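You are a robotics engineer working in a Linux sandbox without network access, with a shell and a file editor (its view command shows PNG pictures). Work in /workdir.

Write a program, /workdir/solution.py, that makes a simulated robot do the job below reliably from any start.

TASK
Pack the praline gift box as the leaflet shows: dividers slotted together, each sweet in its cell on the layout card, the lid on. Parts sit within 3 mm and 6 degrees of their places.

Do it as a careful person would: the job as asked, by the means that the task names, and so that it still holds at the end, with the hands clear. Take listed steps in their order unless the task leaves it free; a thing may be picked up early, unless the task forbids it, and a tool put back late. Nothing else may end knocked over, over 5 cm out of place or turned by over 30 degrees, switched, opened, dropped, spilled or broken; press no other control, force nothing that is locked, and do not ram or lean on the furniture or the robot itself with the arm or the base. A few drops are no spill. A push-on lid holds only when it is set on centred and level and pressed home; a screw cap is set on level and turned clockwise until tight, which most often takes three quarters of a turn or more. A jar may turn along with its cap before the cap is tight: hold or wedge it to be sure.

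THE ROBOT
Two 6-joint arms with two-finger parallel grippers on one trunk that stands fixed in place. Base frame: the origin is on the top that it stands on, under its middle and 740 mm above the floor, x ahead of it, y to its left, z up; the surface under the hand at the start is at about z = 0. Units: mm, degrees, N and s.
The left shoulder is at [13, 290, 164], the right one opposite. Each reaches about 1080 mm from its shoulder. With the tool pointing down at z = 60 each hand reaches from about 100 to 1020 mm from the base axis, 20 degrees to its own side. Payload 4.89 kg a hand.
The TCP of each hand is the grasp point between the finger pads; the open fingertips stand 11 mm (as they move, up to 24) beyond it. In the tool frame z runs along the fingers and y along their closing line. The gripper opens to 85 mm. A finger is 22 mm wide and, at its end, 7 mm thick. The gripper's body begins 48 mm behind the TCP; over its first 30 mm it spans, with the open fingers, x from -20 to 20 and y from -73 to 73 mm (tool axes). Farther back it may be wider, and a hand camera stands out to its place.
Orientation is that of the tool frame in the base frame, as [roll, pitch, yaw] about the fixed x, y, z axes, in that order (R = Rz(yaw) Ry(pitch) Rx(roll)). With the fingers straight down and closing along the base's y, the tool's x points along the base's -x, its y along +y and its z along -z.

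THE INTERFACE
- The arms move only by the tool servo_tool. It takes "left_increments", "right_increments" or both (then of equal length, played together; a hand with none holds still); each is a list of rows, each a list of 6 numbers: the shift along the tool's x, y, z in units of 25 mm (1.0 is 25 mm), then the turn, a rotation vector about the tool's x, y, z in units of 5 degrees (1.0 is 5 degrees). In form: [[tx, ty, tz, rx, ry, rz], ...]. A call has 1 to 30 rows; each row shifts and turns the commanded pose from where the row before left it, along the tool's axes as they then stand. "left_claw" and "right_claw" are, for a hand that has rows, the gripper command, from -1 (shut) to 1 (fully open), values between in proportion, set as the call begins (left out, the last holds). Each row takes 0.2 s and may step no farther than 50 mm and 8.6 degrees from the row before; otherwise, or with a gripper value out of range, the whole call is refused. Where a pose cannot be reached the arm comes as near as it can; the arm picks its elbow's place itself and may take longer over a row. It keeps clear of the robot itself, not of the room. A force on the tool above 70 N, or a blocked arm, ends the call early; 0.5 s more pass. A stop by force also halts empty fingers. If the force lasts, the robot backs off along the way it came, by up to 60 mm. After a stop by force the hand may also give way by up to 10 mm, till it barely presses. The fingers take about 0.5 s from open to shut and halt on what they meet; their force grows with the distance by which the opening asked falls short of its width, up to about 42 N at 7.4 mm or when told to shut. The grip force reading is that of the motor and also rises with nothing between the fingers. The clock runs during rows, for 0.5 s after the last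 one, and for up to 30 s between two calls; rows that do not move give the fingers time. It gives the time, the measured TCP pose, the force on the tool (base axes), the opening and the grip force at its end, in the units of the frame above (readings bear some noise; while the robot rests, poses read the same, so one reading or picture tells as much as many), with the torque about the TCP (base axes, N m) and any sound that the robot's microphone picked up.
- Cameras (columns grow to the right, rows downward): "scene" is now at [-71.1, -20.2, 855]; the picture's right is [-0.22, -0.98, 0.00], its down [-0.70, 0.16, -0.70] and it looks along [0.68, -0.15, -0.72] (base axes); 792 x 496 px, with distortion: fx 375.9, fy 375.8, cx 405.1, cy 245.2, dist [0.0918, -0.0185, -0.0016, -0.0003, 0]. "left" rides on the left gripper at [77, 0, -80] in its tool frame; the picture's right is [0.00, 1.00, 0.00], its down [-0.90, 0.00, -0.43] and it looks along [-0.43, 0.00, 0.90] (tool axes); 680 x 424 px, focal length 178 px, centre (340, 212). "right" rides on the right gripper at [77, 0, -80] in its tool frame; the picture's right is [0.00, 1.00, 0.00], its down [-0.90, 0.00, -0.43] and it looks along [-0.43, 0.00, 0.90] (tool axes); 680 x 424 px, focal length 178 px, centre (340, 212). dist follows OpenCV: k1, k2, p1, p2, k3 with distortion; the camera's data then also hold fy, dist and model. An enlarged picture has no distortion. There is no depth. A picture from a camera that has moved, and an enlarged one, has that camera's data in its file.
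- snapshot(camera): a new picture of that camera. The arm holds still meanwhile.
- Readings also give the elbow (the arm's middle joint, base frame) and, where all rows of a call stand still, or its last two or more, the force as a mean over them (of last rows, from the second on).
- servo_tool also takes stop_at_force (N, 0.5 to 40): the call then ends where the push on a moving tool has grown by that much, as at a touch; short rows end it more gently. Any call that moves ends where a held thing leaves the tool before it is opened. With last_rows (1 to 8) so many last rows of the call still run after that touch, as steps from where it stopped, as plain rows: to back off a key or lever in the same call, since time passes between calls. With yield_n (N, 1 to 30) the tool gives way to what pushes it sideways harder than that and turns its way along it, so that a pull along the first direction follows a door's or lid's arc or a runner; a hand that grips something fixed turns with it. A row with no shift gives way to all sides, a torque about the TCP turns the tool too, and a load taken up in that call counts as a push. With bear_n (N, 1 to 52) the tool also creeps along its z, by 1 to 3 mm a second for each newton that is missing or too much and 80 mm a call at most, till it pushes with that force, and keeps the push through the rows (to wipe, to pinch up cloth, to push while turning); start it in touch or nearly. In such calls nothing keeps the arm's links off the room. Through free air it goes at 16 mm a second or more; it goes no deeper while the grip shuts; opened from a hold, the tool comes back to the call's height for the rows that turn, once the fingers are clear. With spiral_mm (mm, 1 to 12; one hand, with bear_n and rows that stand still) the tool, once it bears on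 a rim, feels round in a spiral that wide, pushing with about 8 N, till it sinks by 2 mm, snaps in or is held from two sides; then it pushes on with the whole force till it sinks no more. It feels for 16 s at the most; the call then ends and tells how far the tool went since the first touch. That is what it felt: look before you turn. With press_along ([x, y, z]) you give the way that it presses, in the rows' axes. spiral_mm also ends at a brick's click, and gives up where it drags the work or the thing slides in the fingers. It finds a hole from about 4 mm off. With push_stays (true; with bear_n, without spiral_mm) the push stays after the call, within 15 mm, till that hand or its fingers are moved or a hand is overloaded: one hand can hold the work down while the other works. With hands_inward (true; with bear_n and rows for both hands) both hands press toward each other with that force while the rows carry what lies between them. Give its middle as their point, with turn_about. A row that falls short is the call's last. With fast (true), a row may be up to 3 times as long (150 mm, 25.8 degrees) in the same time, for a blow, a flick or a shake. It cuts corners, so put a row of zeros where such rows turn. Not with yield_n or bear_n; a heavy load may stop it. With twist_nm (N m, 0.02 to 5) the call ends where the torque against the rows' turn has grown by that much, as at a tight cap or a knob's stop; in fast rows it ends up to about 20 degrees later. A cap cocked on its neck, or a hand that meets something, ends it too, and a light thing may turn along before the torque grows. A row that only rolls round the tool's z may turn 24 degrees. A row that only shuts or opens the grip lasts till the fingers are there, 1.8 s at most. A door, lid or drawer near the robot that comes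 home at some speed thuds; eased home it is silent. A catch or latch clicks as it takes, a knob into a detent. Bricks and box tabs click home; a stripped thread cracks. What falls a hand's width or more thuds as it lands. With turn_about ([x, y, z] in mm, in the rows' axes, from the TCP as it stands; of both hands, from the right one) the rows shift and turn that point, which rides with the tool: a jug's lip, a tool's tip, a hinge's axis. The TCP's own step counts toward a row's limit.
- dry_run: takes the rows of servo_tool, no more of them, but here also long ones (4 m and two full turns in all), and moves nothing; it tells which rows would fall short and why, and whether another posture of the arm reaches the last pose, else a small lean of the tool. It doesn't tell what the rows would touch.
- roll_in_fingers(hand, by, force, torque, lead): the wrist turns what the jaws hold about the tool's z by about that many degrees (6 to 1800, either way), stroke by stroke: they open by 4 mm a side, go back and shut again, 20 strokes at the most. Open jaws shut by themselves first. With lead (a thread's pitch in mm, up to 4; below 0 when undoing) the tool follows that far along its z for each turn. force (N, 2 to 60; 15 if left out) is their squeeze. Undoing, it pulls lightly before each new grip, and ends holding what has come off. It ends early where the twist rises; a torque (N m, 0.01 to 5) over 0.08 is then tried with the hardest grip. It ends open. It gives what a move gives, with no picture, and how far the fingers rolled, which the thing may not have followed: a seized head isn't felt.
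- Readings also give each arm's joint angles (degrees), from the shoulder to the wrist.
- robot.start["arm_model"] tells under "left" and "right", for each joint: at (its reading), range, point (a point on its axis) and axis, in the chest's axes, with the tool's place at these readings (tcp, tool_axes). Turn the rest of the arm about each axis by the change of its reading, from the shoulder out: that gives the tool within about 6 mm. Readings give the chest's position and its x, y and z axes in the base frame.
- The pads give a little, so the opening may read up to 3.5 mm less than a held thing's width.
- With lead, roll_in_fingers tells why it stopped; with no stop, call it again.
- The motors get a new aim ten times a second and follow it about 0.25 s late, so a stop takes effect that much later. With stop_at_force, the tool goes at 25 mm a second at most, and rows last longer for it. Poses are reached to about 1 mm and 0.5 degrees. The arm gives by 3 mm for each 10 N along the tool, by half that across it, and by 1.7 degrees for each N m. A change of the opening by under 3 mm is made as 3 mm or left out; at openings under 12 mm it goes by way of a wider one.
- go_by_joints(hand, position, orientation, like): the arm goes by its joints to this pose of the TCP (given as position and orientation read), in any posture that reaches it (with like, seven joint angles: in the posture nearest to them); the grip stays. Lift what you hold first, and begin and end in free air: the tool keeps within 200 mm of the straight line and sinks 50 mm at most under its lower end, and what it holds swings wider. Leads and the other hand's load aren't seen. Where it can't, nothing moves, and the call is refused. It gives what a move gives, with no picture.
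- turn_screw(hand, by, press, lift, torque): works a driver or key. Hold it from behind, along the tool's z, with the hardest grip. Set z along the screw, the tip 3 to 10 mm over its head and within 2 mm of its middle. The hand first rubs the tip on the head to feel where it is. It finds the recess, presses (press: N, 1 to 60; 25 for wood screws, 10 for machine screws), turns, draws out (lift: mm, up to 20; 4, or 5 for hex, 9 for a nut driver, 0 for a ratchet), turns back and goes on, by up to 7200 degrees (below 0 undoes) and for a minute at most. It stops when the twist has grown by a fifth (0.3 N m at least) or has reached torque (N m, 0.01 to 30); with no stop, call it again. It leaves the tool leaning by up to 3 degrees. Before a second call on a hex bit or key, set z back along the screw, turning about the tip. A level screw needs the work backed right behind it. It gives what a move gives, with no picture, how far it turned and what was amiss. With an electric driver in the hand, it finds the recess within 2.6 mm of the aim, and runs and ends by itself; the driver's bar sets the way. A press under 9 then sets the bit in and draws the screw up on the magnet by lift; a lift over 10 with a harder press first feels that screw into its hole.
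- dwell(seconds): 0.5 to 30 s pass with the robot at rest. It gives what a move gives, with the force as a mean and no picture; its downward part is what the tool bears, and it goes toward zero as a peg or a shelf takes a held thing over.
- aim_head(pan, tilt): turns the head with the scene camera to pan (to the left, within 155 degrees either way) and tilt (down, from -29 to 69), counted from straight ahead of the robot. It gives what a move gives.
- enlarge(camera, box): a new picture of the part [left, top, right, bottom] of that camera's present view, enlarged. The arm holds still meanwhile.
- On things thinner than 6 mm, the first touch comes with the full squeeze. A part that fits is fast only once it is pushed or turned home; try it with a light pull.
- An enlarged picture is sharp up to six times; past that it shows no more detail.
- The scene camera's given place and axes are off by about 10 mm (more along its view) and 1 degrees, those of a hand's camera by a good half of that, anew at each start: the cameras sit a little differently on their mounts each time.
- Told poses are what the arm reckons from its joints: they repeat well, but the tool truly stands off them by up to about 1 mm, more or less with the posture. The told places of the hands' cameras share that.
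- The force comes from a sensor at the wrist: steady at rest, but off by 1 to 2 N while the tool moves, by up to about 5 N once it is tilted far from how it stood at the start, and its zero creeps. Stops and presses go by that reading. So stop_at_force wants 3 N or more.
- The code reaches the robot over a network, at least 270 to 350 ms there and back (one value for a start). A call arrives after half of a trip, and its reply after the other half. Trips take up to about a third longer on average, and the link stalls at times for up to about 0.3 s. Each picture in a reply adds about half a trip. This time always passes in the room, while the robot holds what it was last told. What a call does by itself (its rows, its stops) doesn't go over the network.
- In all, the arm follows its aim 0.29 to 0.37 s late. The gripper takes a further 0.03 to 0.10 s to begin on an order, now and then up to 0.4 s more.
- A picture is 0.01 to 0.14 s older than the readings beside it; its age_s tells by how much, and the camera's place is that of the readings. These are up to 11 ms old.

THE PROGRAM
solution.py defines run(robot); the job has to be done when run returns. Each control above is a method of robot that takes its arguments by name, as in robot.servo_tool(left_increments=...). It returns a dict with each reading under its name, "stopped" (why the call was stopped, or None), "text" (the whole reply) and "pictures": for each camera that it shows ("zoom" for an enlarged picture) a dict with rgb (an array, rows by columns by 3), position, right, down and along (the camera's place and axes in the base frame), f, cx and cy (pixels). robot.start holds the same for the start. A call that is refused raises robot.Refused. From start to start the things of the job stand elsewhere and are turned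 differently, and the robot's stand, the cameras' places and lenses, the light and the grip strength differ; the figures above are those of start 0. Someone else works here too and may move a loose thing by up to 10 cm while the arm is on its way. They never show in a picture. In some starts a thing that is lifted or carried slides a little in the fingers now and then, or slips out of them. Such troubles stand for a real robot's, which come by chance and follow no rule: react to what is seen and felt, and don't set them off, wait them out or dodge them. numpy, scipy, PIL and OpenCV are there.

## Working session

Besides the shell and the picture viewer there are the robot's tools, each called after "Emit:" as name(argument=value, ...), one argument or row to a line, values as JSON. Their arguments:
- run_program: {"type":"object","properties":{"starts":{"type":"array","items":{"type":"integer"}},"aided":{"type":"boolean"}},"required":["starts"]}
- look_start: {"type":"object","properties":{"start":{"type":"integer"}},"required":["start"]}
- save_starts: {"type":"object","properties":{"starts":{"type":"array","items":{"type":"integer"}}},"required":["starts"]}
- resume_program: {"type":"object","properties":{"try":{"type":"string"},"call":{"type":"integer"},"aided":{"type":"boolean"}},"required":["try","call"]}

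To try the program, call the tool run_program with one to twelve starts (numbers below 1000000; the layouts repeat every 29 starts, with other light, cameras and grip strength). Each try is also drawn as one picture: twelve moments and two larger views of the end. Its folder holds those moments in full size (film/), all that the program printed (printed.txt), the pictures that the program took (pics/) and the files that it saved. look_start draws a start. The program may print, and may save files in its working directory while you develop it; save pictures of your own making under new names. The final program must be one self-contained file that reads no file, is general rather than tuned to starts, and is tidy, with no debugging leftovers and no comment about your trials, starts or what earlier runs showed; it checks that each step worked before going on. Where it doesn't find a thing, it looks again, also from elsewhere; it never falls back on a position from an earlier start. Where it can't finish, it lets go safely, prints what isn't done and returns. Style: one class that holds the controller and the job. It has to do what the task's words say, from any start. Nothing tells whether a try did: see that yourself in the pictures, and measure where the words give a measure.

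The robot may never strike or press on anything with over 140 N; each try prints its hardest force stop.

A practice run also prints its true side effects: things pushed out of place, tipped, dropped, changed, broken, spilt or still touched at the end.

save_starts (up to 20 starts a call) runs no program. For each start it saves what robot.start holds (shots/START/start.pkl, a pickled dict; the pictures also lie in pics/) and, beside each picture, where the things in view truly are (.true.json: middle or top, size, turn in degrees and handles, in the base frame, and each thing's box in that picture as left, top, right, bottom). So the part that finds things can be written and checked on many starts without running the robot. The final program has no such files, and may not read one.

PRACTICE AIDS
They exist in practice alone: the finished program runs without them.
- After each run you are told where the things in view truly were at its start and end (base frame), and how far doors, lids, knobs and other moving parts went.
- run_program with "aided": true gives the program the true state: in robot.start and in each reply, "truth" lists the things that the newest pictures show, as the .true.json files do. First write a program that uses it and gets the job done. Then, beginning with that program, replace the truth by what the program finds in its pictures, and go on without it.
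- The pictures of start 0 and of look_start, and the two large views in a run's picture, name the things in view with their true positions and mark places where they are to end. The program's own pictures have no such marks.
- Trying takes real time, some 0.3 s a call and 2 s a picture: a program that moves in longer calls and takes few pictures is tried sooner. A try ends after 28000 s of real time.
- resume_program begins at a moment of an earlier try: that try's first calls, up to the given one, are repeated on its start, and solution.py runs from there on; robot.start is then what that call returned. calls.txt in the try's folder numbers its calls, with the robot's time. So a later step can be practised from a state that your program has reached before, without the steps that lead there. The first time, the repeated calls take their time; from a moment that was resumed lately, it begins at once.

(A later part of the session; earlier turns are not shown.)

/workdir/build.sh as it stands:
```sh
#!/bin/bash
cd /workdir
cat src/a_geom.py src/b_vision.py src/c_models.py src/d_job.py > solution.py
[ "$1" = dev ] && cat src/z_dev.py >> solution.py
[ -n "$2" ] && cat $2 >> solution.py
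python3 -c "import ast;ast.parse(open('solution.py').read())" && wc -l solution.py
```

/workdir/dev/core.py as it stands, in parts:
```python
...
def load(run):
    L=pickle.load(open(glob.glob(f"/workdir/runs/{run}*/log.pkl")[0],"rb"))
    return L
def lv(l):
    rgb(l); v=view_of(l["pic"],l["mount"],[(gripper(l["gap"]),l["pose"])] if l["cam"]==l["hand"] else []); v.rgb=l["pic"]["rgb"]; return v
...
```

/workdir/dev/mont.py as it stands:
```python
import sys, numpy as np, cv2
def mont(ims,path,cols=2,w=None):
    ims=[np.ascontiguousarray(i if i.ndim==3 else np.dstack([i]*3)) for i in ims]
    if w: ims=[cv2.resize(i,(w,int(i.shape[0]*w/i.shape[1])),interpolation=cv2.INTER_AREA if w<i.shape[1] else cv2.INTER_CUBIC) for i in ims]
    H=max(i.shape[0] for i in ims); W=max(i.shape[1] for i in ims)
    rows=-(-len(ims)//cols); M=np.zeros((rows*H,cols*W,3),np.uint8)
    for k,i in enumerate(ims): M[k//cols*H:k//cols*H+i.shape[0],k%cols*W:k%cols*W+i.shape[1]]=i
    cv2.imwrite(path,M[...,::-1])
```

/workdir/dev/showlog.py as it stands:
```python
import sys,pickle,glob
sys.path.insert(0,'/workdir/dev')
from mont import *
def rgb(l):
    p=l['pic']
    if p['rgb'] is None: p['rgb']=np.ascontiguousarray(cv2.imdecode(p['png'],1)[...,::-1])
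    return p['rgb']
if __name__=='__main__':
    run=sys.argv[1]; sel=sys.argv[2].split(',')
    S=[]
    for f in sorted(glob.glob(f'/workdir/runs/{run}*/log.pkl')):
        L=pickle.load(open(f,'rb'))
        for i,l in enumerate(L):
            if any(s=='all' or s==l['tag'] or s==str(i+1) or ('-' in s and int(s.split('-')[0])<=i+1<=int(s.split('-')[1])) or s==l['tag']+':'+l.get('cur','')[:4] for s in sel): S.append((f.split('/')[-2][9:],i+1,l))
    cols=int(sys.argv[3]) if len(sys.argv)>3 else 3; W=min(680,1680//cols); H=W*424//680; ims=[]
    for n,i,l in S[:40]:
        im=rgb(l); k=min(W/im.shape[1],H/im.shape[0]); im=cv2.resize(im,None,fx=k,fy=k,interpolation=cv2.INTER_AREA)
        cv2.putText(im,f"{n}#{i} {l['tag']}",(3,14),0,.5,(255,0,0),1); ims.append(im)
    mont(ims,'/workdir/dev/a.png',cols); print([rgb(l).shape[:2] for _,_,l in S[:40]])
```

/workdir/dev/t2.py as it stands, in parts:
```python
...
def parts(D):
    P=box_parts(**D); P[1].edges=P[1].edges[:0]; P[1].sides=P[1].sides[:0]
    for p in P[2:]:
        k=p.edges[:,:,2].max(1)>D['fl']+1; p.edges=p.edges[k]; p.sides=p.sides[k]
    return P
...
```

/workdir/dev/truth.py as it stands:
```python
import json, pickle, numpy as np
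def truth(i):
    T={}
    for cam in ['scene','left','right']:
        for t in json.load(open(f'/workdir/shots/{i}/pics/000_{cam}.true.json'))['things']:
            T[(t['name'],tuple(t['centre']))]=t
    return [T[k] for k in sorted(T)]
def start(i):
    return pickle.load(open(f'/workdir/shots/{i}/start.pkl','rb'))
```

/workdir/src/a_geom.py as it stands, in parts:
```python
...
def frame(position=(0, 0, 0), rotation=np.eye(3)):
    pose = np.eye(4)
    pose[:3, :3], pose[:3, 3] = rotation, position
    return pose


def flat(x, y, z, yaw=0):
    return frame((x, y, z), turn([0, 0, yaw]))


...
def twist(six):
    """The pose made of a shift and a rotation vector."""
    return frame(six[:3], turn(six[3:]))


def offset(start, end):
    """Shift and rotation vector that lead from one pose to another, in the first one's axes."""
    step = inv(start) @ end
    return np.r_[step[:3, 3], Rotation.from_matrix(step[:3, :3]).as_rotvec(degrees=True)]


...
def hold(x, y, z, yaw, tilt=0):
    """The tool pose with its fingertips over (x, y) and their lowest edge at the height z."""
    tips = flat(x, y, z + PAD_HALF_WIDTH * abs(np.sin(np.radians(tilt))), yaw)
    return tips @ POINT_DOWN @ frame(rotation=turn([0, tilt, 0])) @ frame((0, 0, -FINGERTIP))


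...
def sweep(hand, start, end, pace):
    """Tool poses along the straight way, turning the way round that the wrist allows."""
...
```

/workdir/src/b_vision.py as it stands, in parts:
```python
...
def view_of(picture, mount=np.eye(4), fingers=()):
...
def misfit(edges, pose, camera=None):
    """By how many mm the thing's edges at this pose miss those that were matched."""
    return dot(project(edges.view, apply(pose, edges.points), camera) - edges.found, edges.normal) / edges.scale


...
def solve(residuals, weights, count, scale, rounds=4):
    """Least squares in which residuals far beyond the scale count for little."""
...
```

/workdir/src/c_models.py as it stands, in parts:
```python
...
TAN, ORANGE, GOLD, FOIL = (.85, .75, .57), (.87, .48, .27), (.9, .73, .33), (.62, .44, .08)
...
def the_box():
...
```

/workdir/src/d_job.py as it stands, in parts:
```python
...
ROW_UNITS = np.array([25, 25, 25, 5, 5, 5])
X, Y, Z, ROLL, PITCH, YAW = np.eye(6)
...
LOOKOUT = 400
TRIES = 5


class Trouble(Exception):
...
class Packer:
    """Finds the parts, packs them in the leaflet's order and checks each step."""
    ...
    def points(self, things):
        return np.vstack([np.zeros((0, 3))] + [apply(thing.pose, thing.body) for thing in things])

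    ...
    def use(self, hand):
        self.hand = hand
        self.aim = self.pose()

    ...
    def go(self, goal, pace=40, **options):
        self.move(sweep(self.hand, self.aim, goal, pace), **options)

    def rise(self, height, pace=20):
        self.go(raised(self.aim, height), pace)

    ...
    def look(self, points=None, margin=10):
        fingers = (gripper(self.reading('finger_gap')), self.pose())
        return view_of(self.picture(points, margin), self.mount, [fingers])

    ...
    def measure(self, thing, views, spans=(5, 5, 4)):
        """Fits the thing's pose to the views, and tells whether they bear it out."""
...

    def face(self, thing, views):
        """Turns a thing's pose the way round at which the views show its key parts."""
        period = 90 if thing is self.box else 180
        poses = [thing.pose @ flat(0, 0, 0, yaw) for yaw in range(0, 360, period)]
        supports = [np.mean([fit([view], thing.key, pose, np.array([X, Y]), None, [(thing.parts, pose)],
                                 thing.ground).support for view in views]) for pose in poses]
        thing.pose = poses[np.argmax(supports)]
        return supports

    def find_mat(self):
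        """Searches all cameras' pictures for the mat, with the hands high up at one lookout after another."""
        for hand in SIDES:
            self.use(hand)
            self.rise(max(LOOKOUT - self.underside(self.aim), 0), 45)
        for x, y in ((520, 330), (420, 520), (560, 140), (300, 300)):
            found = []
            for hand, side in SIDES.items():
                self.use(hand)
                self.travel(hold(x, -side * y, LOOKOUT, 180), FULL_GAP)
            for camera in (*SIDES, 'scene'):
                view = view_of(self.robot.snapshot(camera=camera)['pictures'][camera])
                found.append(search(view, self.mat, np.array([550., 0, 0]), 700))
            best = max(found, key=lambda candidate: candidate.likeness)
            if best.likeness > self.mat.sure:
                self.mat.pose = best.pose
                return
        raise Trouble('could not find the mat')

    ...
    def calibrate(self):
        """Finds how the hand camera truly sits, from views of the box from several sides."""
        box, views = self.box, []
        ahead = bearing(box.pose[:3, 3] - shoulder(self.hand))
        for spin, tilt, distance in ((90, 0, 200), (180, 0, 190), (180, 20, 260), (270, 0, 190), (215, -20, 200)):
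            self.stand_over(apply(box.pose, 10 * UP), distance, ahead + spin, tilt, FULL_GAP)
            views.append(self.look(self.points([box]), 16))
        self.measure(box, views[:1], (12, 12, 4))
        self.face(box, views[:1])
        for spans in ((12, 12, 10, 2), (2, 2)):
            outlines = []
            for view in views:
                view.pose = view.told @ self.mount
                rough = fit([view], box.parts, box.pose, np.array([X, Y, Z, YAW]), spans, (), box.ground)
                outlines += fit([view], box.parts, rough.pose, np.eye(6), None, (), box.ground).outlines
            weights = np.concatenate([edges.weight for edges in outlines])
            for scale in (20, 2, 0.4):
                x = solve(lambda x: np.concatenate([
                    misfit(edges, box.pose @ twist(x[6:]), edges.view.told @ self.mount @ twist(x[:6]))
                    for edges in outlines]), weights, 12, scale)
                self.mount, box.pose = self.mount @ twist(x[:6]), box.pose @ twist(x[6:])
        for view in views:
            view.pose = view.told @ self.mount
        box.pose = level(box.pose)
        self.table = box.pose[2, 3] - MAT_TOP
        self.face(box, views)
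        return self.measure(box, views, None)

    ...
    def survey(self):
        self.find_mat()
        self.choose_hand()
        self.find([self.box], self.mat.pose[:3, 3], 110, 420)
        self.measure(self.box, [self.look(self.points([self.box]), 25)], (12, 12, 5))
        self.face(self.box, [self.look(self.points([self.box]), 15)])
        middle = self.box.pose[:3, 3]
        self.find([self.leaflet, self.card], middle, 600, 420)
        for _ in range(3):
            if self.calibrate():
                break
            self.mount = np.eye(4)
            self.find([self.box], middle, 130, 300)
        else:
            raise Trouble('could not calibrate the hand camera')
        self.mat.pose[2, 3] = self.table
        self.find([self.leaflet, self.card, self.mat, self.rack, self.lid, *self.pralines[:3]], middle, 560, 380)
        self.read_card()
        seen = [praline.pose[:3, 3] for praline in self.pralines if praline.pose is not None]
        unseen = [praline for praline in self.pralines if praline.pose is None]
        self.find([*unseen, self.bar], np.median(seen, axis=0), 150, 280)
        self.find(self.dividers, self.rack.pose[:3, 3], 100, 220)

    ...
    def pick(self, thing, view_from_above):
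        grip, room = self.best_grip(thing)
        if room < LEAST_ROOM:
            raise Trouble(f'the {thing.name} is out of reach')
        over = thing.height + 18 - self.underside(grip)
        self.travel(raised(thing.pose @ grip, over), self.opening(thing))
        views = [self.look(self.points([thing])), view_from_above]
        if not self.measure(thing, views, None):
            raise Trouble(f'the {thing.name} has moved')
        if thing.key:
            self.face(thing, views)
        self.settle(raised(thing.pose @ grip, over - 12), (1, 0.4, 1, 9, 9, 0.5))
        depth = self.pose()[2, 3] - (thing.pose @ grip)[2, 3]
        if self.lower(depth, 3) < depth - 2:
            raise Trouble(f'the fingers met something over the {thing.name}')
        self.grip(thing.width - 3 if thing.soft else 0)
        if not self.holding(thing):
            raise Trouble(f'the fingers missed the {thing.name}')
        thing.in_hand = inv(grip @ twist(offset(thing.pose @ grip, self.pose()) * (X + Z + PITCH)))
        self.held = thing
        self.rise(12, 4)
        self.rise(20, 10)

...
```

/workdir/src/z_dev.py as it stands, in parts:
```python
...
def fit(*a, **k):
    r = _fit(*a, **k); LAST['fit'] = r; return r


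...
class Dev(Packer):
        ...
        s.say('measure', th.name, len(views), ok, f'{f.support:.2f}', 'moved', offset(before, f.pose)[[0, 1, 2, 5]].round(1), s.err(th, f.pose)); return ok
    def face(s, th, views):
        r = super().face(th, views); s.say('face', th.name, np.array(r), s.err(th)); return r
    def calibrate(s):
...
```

View /workdir/dev/a.png

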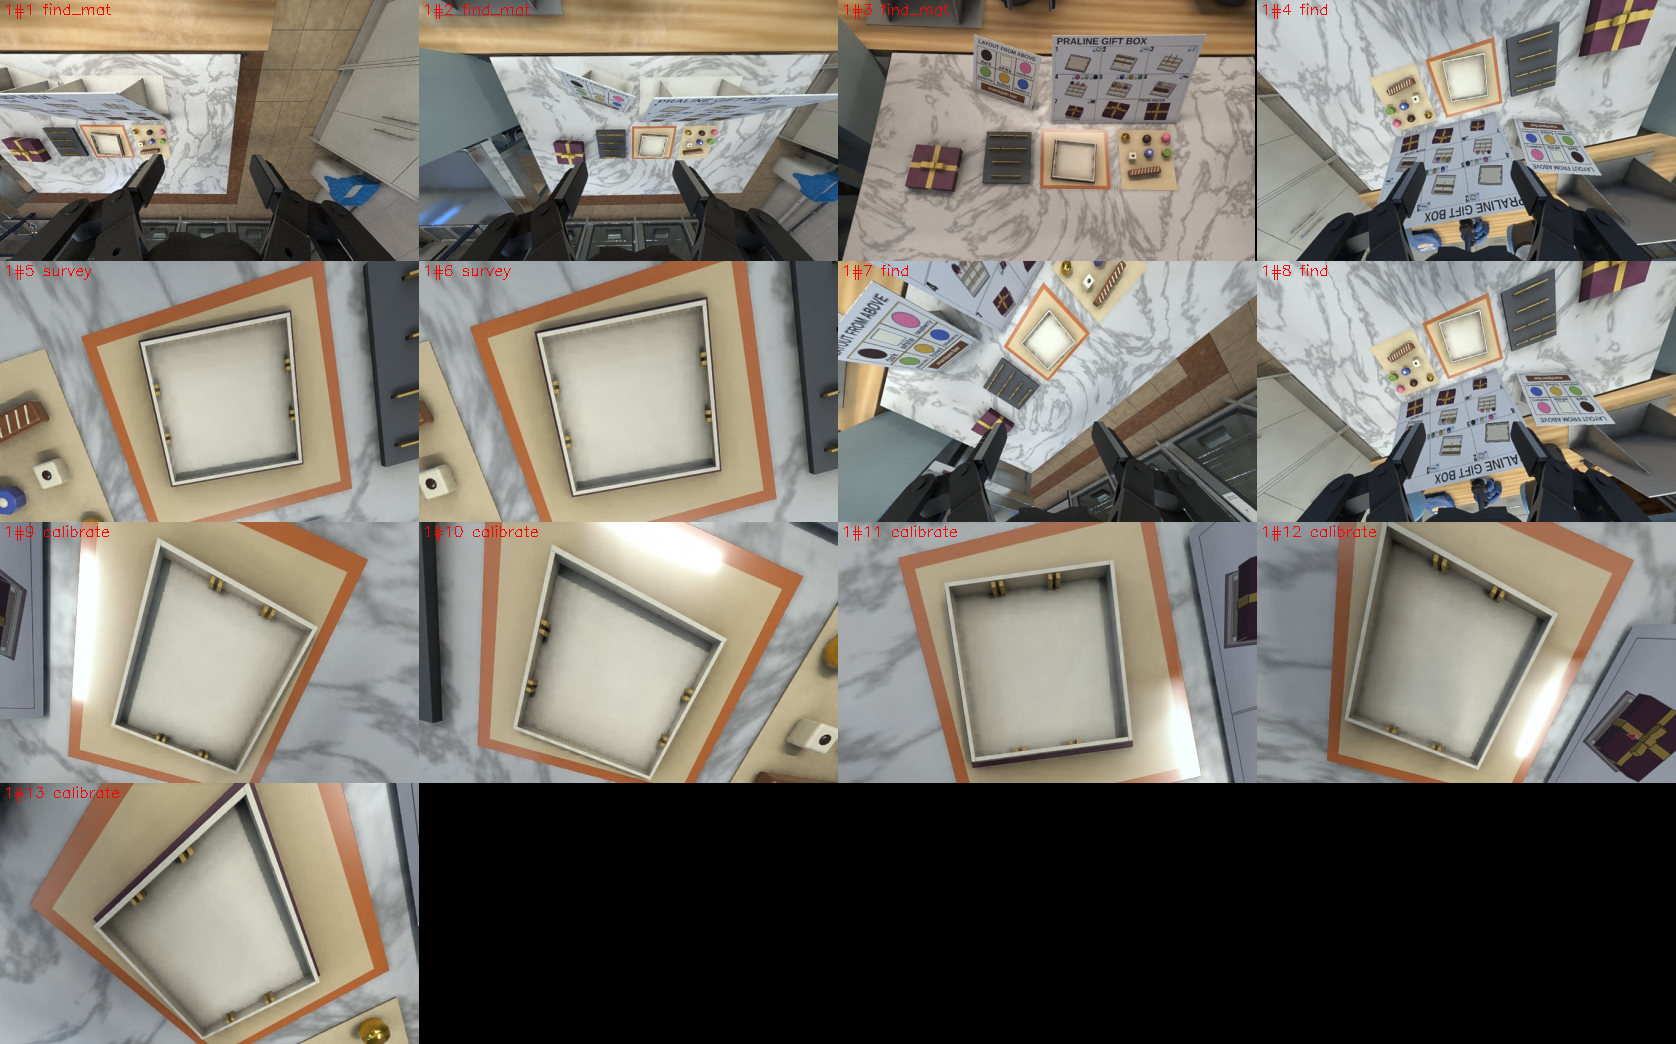

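```bash
cd /workdir && python3 - <<'E'
s=open('src/d_job.py').read()
a=s.index("    def face("); b=s.index("    def find_mat(")
s=s[:a]+'''    def face(self, thing, view, yaws, spans=None):
        """Turns a thing's pose by that one of the yaws at which the view shows its key parts."""
        supports = []
        for yaw in yaws:
            pose = thing.pose @ flat(0, 0, 0, yaw)
            if spans:
                pose = fit([view], thing.parts, pose, np.array([X, Y, Z, YAW]), spans, (), thing.ground).pose
            supports.append(fit([view], thing.key, pose, np.array([X, Y]), None, [(thing.parts, pose)], GOLD).support)
        thing.pose = thing.pose @ flat(0, 0, 0, yaws[np.argmax(supports)])
        return supports

'''+s[b:]
s=s.replace('''        self.measure(box, views[:1], (12, 12, 4))
        self.face(box, views[:1])
        for spans in ((12, 12, 10, 2), (2, 2)):''','''        self.face(box, views[0], (0, 90, 180, 270), UNCALIBRATED)
        for spans in (UNCALIBRATED, (2, 2)):''')
s=s.replace('''        self.face(box, views)
        return''','''        return''')
s=s.replace('''        self.measure(self.box, [self.look(self.points([self.box]), 25)], (12, 12, 5))
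        self.face(self.box, [self.look(self.points([self.box]), 15)])
''','''        view = self.look(self.points([self.box]), 25)
        self.measure(self.box, [view], (12, 12, 5))
        self.face(self.box, view, (0, 90, 180, 270), UNCALIBRATED)
''')
s=s.replace("            self.face(thing, views)\n","            self.face(thing, views[1], (0, 180))\n")
s=s.replace("TRIES = 5\n","TRIES = 5\nUNCALIBRATED = (16, 16, 12, 3)      # how far off in x, y, z and yaw the box may seem before calibration\n")
open('src/d_job.py','w').write(s)
s=open('src/z_dev.py').read()
s=s.replace("def face(s, th, views):\n        r = super().face(th, views)","def face(s, th, *a):\n        r = super().face(th, *a)")
open('src/z_dev.py','w').write(s)
E
./build.sh dev
```

```text
1173 solution.py
```

Emit:
run_program(
  starts=[1],
  aided=true,
)

```text
start 1: the program ran to its end; ended at 172 s after 53 calls; force stops 0; side effects: none; picture: runs/020_start1/film.png
truly, at the start (base frame, mm): gift box middle [761.0, -202.0, 11.0], turned 85.0 degrees; long divider middle [728.0, -415.0, 15.0], turned 90.0 degrees; short divider middle [816.0, -415.0, 15.0], turned 90.0 degrees; long divider middle [684.0, -415.0, 15.0], turned 90.0 degrees; short divider middle [772.0, -415.0, 15.0], turned 90.0 degrees; dark praline middle [686.0, 36.0, 16.0], turned 90.0 degrees; white praline middle [748.0, -18.0, 15.0], turned 90.0 degrees; raspberry praline middle [682.0, 98.0, 16.0], turned 89.0 degrees; pistachio praline middle [733.0, 92.0, 15.0], turned 105.0 degrees; foiled praline middle [681.0, -33.0, 16.0], turned 72.0 degrees; blueberry praline middle [735.0, 37.0, 15.0], turned 93.0 degrees; marzipan bar middle [796.0, 15.0, 15.0], turned 98.0 degrees; ribboned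 lid middle [790.0, -634.0, 26.0], turned 85.0 degrees; layout card middle [482.0, -425.0, 89.0], turned 70.0 degrees; praline leaflet middle [530.0, -67.0, 133.0], turned 91.0 degrees
truly, at the end (base frame, mm): gift box middle [761.0, -202.0, 11.0], turned 85.0 degrees; long divider middle [728.0, -415.0, 15.0], turned 90.0 degrees; short divider middle [816.0, -415.0, 15.0], turned 90.0 degrees; long divider middle [684.0, -415.0, 15.0], turned 90.0 degrees; short divider middle [772.0, -415.0, 15.0], turned 90.0 degrees; dark praline middle [686.0, 36.0, 16.0], turned 90.0 degrees; white praline middle [748.0, -18.0, 15.0], turned 90.0 degrees; raspberry praline middle [682.0, 98.0, 16.0], turned 89.0 degrees; pistachio praline middle [733.0, 92.0, 15.0], turned 105.0 degrees; foiled praline middle [681.0, -33.0, 16.0], turned 72.0 degrees; blueberry praline middle [735.0, 37.0, 15.0], turned 93.0 degrees; marzipan bar middle [796.0, 15.0, 15.0], turned 98.0 degrees; ribboned lid middle [790.0, -634.0, 26.0], turned 85.0 degrees; layout card middle [482.0, -425.0, 89.0], turned 70.0 degrees
Gave up: could not find the long divider, the short divider, the short divider. Not packed: long divider, long divider, short divider, short divider, dark praline, white praline, raspberry praline, pistachio praline, foiled praline, blueberry praline, marzipan bar, lid.
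calls 53 pics 25 cpu 47 wall 186
```

```bash
cd /workdir && cat runs/020_start1/trace.txt | cut -c1-130 | head -50; python3 dev/showlog.py 020 12-19 4
```

```text
[10 #4] spot box True 0.62 err [3.5 9.7 0.  2.5]
[11 #5] measure box 1 True 0.53 moved [ 1.6 -4.4  0.  -2.5] err [ 5.3  5.3  0.  -0. ]
[11 #5] face box [0.8 0.  0.4 0. ] err [ 5.3  5.3  0.  -0. ]
[13 #6] spot leaflet True 0.79 err [ 5.3 12.7  0.  -0.7]
[13 #6] spot layout card True 0.93 err [-8.1  6.7  0.   0.9]
[23 #11] face box [0.63 0.17 0.34 0.21] err [ 5.3  5.3  0.  -0. ]
[23 #11] measure box 5 True 0.90 moved [ 0. -0. -0. -0.] err [ 0.6  0.6 -0.9  0.2]
[23 #11] mount [-1.63 -5.53  6.81  0.52  0.48  0.06] table -0.92
[25 #12] spot leaflet True 0.85 err [-1.9  3.9 -0.9 -0.3]
[25 #12] spot layout card True 0.93 err [-2.9 -2.  -0.9  0.9]
[25 #12] spot mat True 0.82 
[25 #12] spot rack True 0.84 
[25 #12] spot lid False 0.66 err [  3.9  -6.6  -0.9 -87.8]
[25 #12] spot raspberry praline True 0.88 err [-1.3  3.3 -0.9  0. ]
[25 #12] spot pistachio praline True 0.85 err [-0.   2.9 -0.9 -0. ]
[25 #12] spot blueberry praline True 0.86 err [ 2.8  3.7 -0.9  8.7]
[27 #13] spot lid True 0.88 err [-0.8 -5.3 -0.9  2.1]
[30 #15] spot dark praline True 0.91 err [54.7 81.3 -0.9  0. ]
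[30 #15] spot white praline True 0.81 err [ 0.7 -0.6 -0.9 -7.5]
[30 #15] spot foiled praline True 0.80 err [11.   0.8 -0.9  0. ]
[30 #15] spot marzipan bar True 0.68 err [ 2.5  1.  -0.9  1.6]
[33 #16] spot long divider True 0.67 err [103.5 -35.   -0.9 -89.7]
[33 #16] spot long divider False 0.47 err [-0.1  2.8 -0.9  0.7]
[33 #16] spot short divider False 0.52 err [ 0.2 -2.  -0.9  0.9]
[33 #16] spot short divider False 0.52 err [ 0.2 -2.  -0.9  0.9]
[35 #17] spot long divider False 0.54 err [-0.4  2.8 -0.9  0.7]
[35 #17] spot short divider False 0.50 err [ 4.7 -2.4 -0.9  0.9]
[35 #17] spot short divider False 0.50 err [ 4.7 -2.4 -0.9  0.9]
[37 #18] spot long divider False 0.59 err [ 209.1 -108.2   -0.9   -0.7]
[37 #18] spot short divider False 0.58 err [198.9 -20.3  -0.9  -1. ]
[37 #18] spot short divider False 0.58 err [198.9 -20.3  -0.9  -1. ]
[40 #19] spot long divider False 0.48 err [ 0.8  4.  -0.9  1. ]
[40 #19] spot short divider False 0.47 err [-2.2 -1.1 -0.9  0.5]
[40 #19] spot short divider False 0.47 err [-2.2 -1.1 -0.9  0.5]
[42 #20] spot long divider False 0.56 err [ 209.2 -108.2   -0.9    0.3]
[42 #20] spot short divider False 0.58 err [209.1 -19.9  -0.9   0. ]
[42 #20] spot short divider False 0.58 err [209.1 -19.9  -0.9   0. ]
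[44 #21] spot long divider False 0.53 err [-0.   3.6 -0.9  0.3]
[44 #21] spot short divider False 0.46 err [ 8.3 48.1 -0.9  1. ]
[44 #21] spot short divider False 0.46 err [ 8.3 48.1 -0.9  1. ]
[46 #22] spot long divider False 0.45 err [-72.3 -19.6  -0.9 -89. ]
[46 #22] spot short divider False 0.46 err [ 0.8  3.2 -0.9  0.4]
[46 #22] spot short divider False 0.46 err [ 0.8  3.2 -0.9  0.4]
[48 #23] spot long divider False 0.51 err [ 3.1 -2.2 -0.9  0.7]
[48 #23] spot short divider False 0.50 err [18.1 42.2 -0.9  0.5]
[48 #23] spot short divider False 0.50 err [18.1 42.2 -0.9  0.5]
[50 #24] spot long divider False 0.46 err [357.1 -26.3  -0.9 -89.3]
[50 #24] spot short divider False 0.45 err [357.1  21.1  -0.9 -91. ]
[50 #24] spot short divider False 0.45 err [357.1  21.1  -0.9 -91. ]
[53 #25] spot long divider False 0.25 err [-247.9    9.3   -0.9  -11. ]
[(424, 680), (424, 680), (424, 680), (424, 680), (424, 680), (424, 680), (424, 680), (424, 680)]
```

View /workdir/dev/a.png

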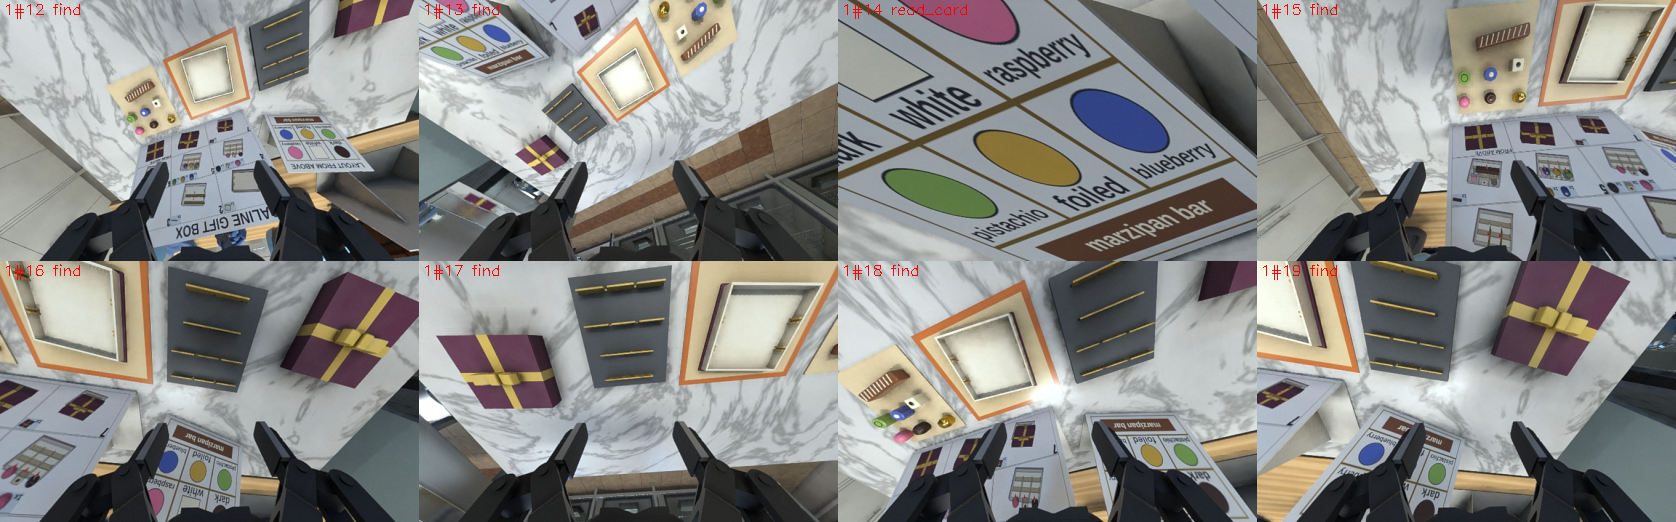

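```bash
cd /workdir/dev && cat > u5.py <<'E'
from core import *
X,Y,Z,ROLL,PITCH,YAW=np.eye(6)
box=the_box()
def cal(views,T,verbose=False):
    M=np.eye(4)
    for spans in ((16,16,12,3),(2,2)):
        outs=[]
        for v in views:
            v.pose=v.told@M
            r=fit([v],box.parts,T,np.array([X,Y,Z,YAW]),spans,(),TAN); f=fit([v],box.parts,r.pose,np.eye(6),None,(),TAN); outs+=f.outlines
            if verbose and len(spans)==2: print('   ',round(f.support,2),offset(T,f.pose))
        w=np.concatenate([e.weight for e in outs])
        for sc in (20,2,.4):
            x=solve(lambda x:np.concatenate([misfit(e,T@twist(x[6:]),e.view.told@M@twist(x[:6])) for e in outs]),w,12,sc)
            M,T=M@twist(x[:6]),T@twist(x[6:])
    print(offset(np.eye(4),M),offset(flat(761,-202,2,85),T)); return M
L=load('020'); V=[lv(l) for l in L if l['tag']=='calibrate']
for l in L[3:14]: print(l['tag'],offset(l['pose'],view_of(dict(l['pic'],rgb=rgb(l))).told))
cal(V,flat(761,-202,2,85),True)
L7=load('007'); V7=[view_of(l['pic']) for l in L7 if l['tag']=='box']
cal(V7,flat(761,-202,2,85),True)
L14=load('014'); V14=[view_of(l['pic']) for l in L14 if l['tag']=='cal']
cal(V14,flat(761,-202,2,85),True)
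cal(V+V7+V14,flat(761,-202,2,85),True)
E
python3 u5.py
```

```text
find [ 76.78   0.42 -79.27 -20.02 -19.97  88.36]
survey [ 76.78   0.42 -79.27 -20.01 -19.98  88.38]
find [ 76.56   0.09 -79.63 -20.08 -20.01  88.25]
calibrate [ 77.23  -0.16 -79.61 -20.   -19.93  88.15]
calibrate [ 77.31   0.03 -79.13 -20.01 -19.95  88.5 ]
calibrate [ 76.84   1.13 -80.15 -20.   -19.99  88.3 ]
calibrate [ 77.     0.09 -79.54 -20.06 -19.95  88.38]
calibrate [ 77.3    0.09 -79.4  -20.04 -19.83  88.24]
find [ 76.36  -0.37 -79.54 -20.06 -20.04  88.4 ]
find [ 77.39  -0.29 -79.3  -19.98 -19.96  88.14]
read_card [ 77.42  -0.43 -79.3  -19.98 -19.96  88.1 ]
    0.88 [ 0.   -0.05  0.05  0.27  0.08 -0.  ]
    0.89 [-0.08 -0.01  0.04 -0.04  0.17 -0.02]
    0.86 [-0.08  0.02 -0.18  0.1  -0.    0.01]
    0.9 [ 0.07 -0.09  0.13 -0.14 -0.13  0.  ]
    0.95 [ 0.11  0.18 -0.1  -0.41  0.13 -0.14]
[-1.64 -5.54  6.82  0.52  0.48  0.07] [ 0.56  0.6  -0.93 -0.03 -0.01  0.21]
    0.96 [ 0.02  0.02 -0.08 -0.06  0.25 -0.02]
    0.91 [ 0.05 -0.06  0.09  0.1  -0.03 -0.  ]
    0.9 [ 0.26 -0.08 -0.35 -0.04 -0.03  0.01]
    0.91 [-0.03  0.05 -0.15 -0.01  0.02  0.01]
    0.87 [ 0.07 -0.07  0.06 -0.01 -0.07  0.02]
    0.88 [ 0.06  0.04  0.08 -0.02 -0.08 -0.01]
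    0.9 [-0.09  0.1  -0.14 -0.1  -0.07 -0.01]
    0.87 [-0.21 -0.09  0.13 -0.07  0.02 -0.01]
    0.93 [-0.1   0.09 -0.07  0.01 -0.05  0.01]
    0.91 [-0.08 -0.21  0.12  0.01  0.1  -0.03]
    0.92 [-0.02  0.03  0.12 -0.    0.09 -0.03]
    0.91 [ 0.11 -0.03 -0.11  0.05  0.04 -0.02]
[-2.68 -5.15  6.83  0.63  0.51  0.68] [ 0.42  0.64 -0.73  0.06 -0.02 -0.34]
    0.93 [-0.03 -0.    0.05 -0.04 -0.04  0.01]
    0.86 [ 0.02  0.08  0.22 -0.13 -0.13  0.02]
    0.94 [-0.   -0.02 -0.09 -0.07 -0.22  0.01]
    0.89 [-0.   -0.03  0.05  0.03 -0.06 -0.02]
    0.93 [-0.    0.02 -0.17  0.17 -0.05  0.01]
[-2.97 -5.36  6.9   0.57  0.5   0.95] [ 0.33  0.49 -0.77  0.05  0.03 -0.61]
    0.88 [ 0.11  0.03  0.01 -0.02 -0.14  0.02]
    0.89 [-0.1  -0.05 -0.04  0.1  -0.04 -0.01]
    0.85 [-0.07  0.18 -0.18  0.07  0.09 -0.04]
    0.9 [ 0.23 -0.2   0.09 -0.01  0.05  0.02]
    0.96 [ 0.12  0.18 -0.21 -0.07 -0.03  0.  ]
    0.96 [ 0.    0.01 -0.08 -0.07  0.22 -0.02]
    0.91 [ 0.05 -0.05  0.09  0.09 -0.04 -0.01]
    0.9 [ 0.24 -0.09 -0.35 -0.04 -0.04  0.01]
    0.91 [-0.03  0.06 -0.15 -0.01  0.01  0.01]
    0.87 [ 0.1  -0.05  0.06  0.02 -0.08  0.02]
    0.88 [ 0.08  0.06  0.08 -0.01 -0.1  -0.01]
    0.9 [-0.09  0.14 -0.13 -0.08 -0.09 -0.01]
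    0.87 [-0.17 -0.06  0.12 -0.06 -0.01 -0.02]
    0.93 [-0.11  0.09 -0.07  0.01 -0.06  0.01]
    0.91 [-0.07 -0.24  0.12  0.01  0.06 -0.03]
    0.92 [-0.01 -0.    0.11  0.    0.05 -0.03]
    0.91 [ 0.15 -0.08 -0.11  0.04 -0.   -0.02]
    0.92 [-0.16 -0.05  0.13  0.01  0.12 -0.  ]
    0.86 [-0.01 -0.18  0.31 -0.02 -0.15  0.  ]
    0.93 [ 0.09 -0.15 -0.01 -0.   -0.08 -0.  ]
    0.89 [-0.08  0.08  0.09  0.    0.02 -0.02]
    0.93 [-0.09  0.04 -0.1   0.07  0.03 -0.01]
[-2.67 -5.15  6.78  0.63  0.49  0.69] [ 0.4   0.64 -0.69  0.05  0.01 -0.35]
```

```bash
cd /workdir && cat > dev/x1.py <<'E'
def run(robot):
    s=Packer(robot); s.use('right'); s.rise(420-s.aim[2,3],45); s.go(hold(740,-300,250,180)); s.go(hold(750,-210,90,180))
    rng=np.random.default_rng(1); cmd=s.aim; base=cmd; rows=[]
    CAM=frame((77,0,-80),np.array([[0,-.9031,-.4294],[1,0,0],[0,-.4294,.9031]]))
    for k in range(24):
        amp=(40,4,.4)[k//8]
        G=base@twist(rng.uniform(-1,1,6)*[amp,amp,amp/2,amp/8,amp/8,amp/8])
        P=[cmd]+sweep('right',cmd,G,45); s.state=robot.servo_tool(right_increments=[(offset(a,b)/ROW_UNITS).tolist() for a,b in zip(P,P[1:])]); cmd=G
        a=s.pose(); r=robot.snapshot(camera='right'); c=view_of(r['pictures']['right']).told@inv(CAM)
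        s.state=robot.dwell(seconds=1); b=s.pose(); c2=view_of(robot.snapshot(camera='right')['pictures']['right']).told@inv(CAM)
        print(amp,'read',offset(G,a),'later',offset(a,b)[:3],'cam',offset(G,c),'later',offset(c,c2)[:3])
    print(r.keys())
E
./build.sh dev dev/x1.py
```

```text
1185 solution.py
```

Emit:
run_program(
  starts=[1],
  aided=true,
)

```text
start 1: the program ran to its end; ended at 105 s after 99 calls; force stops 0; side effects: none; picture: runs/021_start1/film.png
truly, at the start (base frame, mm): gift box middle [761.0, -202.0, 11.0], turned 85.0 degrees; long divider middle [728.0, -415.0, 15.0], turned 90.0 degrees; short divider middle [816.0, -415.0, 15.0], turned 90.0 degrees; long divider middle [684.0, -415.0, 15.0], turned 90.0 degrees; short divider middle [772.0, -415.0, 15.0], turned 90.0 degrees; dark praline middle [686.0, 36.0, 16.0], turned 90.0 degrees; white praline middle [748.0, -18.0, 15.0], turned 90.0 degrees; raspberry praline middle [682.0, 98.0, 16.0], turned 89.0 degrees; pistachio praline middle [733.0, 92.0, 15.0], turned 105.0 degrees; foiled praline middle [681.0, -33.0, 16.0], turned 72.0 degrees; blueberry praline middle [735.0, 37.0, 15.0], turned 93.0 degrees; marzipan bar middle [796.0, 15.0, 15.0], turned 98.0 degrees; ribboned lid middle [790.0, -634.0, 26.0], turned 85.0 degrees; layout card middle [482.0, -425.0, 89.0], turned 70.0 degrees; praline leaflet middle [530.0, -67.0, 133.0], turned 91.0 degrees
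truly, at the end (base frame, mm): gift box middle [761.0, -202.0, 11.0], turned 85.0 degrees; long divider middle [728.0, -415.0, 15.0], turned 90.0 degrees; short divider middle [816.0, -415.0, 15.0], turned 90.0 degrees; long divider middle [684.0, -415.0, 15.0], turned 90.0 degrees; short divider middle [772.0, -415.0, 15.0], turned 90.0 degrees; dark praline middle [686.0, 36.0, 16.0], turned 90.0 degrees; white praline middle [748.0, -18.0, 15.0], turned 90.0 degrees; raspberry praline middle [682.0, 98.0, 16.0], turned 89.0 degrees; pistachio praline middle [733.0, 92.0, 15.0], turned 105.0 degrees; foiled praline middle [681.0, -33.0, 16.0], turned 72.0 degrees; blueberry praline middle [735.0, 37.0, 15.0], turned 93.0 degrees; marzipan bar middle [796.0, 15.0, 15.0], turned 98.0 degrees; ribboned lid middle [790.0, -634.0, 26.0], turned 85.0 degrees; praline leaflet middle [530.0, -67.0, 133.0], turned 91.0 degrees; layout card middle [482.0, -425.0, 89.0], turned 70.0 degrees
0.2   0.07]
40 read [ 0.29 -0.58 -0.36  0.09  0.02 -0.07] later [ 0.    0.01 -0.1 ] cam [ 0.63 -0.49  0.08 -0.03 -0.03 -0.05] later [ 0.08 -0.01  0.09]
40 read [-0.09 -0.49  0.   -0.04 -0.05 -0.03] later [-0.09  0.2   0.2 ] cam [ 0.13 -0.18  1.11  0.04  0.09 -0.05] later [-0.08  0.12  0.02]
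4 read [ 0.2  -0.16  0.14 -0.13  0.07  0.1 ] later [-0.  -0.  -0.3] cam [ 0.2  -0.06  0.65 -0.18  0.05  0.07] later [-0.02 -0.1  -0.12]
4 read [-0.05 -0.15  0.36 -0.3  -0.12 -0.07] later [ 0.  -0.1  0. ] cam [ 0.13 -0.29  0.94 -0.26 -0.14 -0.09] later [-0.   -0.01  0.1 ]
4 read [ 0.09  0.14  0.2  -0.16 -0.08  0.22] later [-0.  0.  0.] cam [ 0.38  0.17  0.89 -0.1  -0.09  0.11] later [-0.09 -0.1   0.01]
4 read [-0.04 -0.22 -0.24  0.1   0.01  0.02] later [-0.   0.2 -0. ] cam [ 0.3   0.12  0.31  0.14 -0.02 -0.08] later [-0.01  0.12 -0.01]
4 read [ 0.42 -0.18 -0.78  0.03 -0.11 -0.02] later [-0.  -0.2  0.3] cam [ 0.62 -0.6  -0.08  0.07 -0.07 -0.03] later [ 0.01 -0.01  0.01]
4 read [-0.44  0.11  0.54 -0.09 -0.11  0.29] later [ 0.   0.1 -0.2] cam [-0.12  0.1   1.15 -0.16 -0.15  0.16] later [-0.01  0.01 -0.11]
4 read [-0.07  0.1  -0.02 -0.1   0.28  0.18] later [ 0.  -0.1 -0.1] cam [ 0.26  0.04  0.4  -0.06  0.25  0.07] later [ 0. -0.  0.]
4 read [-0.05  0.17  0.4   0.05 -0.1   0.08] later [-0.   -0.19 -0.8 ] cam [ 0.16  0.01  0.02  0.1  -0.15 -0.03] later [-0.08 -0.    0.02]
0.4 read [-0.21 -0.61  0.43  0.14  0.14  0.01] later [ 0.1  0.1 -0.2] cam [ 0.02 -0.62  1.05  0.07  0.11 -0.12] later [-0.01  0.01 -0.11]
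0.4 read [ 0.29 -0.61 -0.14  0.08  0.06  0.03] later [0.1 0.  0.1] cam [ 0.5  -0.52  0.66  0.1   0.11 -0.09] later [ 0. -0.  0.]
0.4 read [ 0.28 -0.29  0.18  0.1   0.18 -0.03] later [ 0.  0. -0.] cam [ 0.4  -0.21  0.89  0.13  0.14 -0.15] later [-0. -0. -0.]
0.4 read [ 0.52 -0.2   0.13  0.07  0.14  0.  ] later [ 0.  0. -0.] cam [ 0.64 -0.12  0.84  0.09  0.1  -0.11] later [-0.01 -0.   -0.01]
0.4 read [ 0.61 -0.77 -0.01  0.07  0.17  0.01] later [ 0.  0. -0.] cam [ 0.72 -0.69  0.7   0.1   0.12 -0.11] later [ 0.   -0.01  0.  ]
0.4 read [-0.01 -0.26  0.47  0.08  0.18 -0.01] later [ 0.  -0.  -0.1] cam [ 0.21 -0.39  0.98  0.11  0.14 -0.13] later [-0.01 -0.   -0.01]
0.4 read [ 0.4   0.18  0.16  0.03  0.05 -0.04] later [0. 0. 0.] cam [ 0.43  0.43  0.79  0.07  0.12 -0.14] later [-0.  0.  0.]
0.4 read [ 0.43 -0.3  -0.65  0.06  0.09  0.04] later [ 0.1 -0.1  0.1] cam [ 0.67 -0.42  0.28  0.08  0.16 -0.07] later [-0.   0.   0.1]
dict_keys(['stopped', 'text', 'taken', 'truth', 'pictures'])
```

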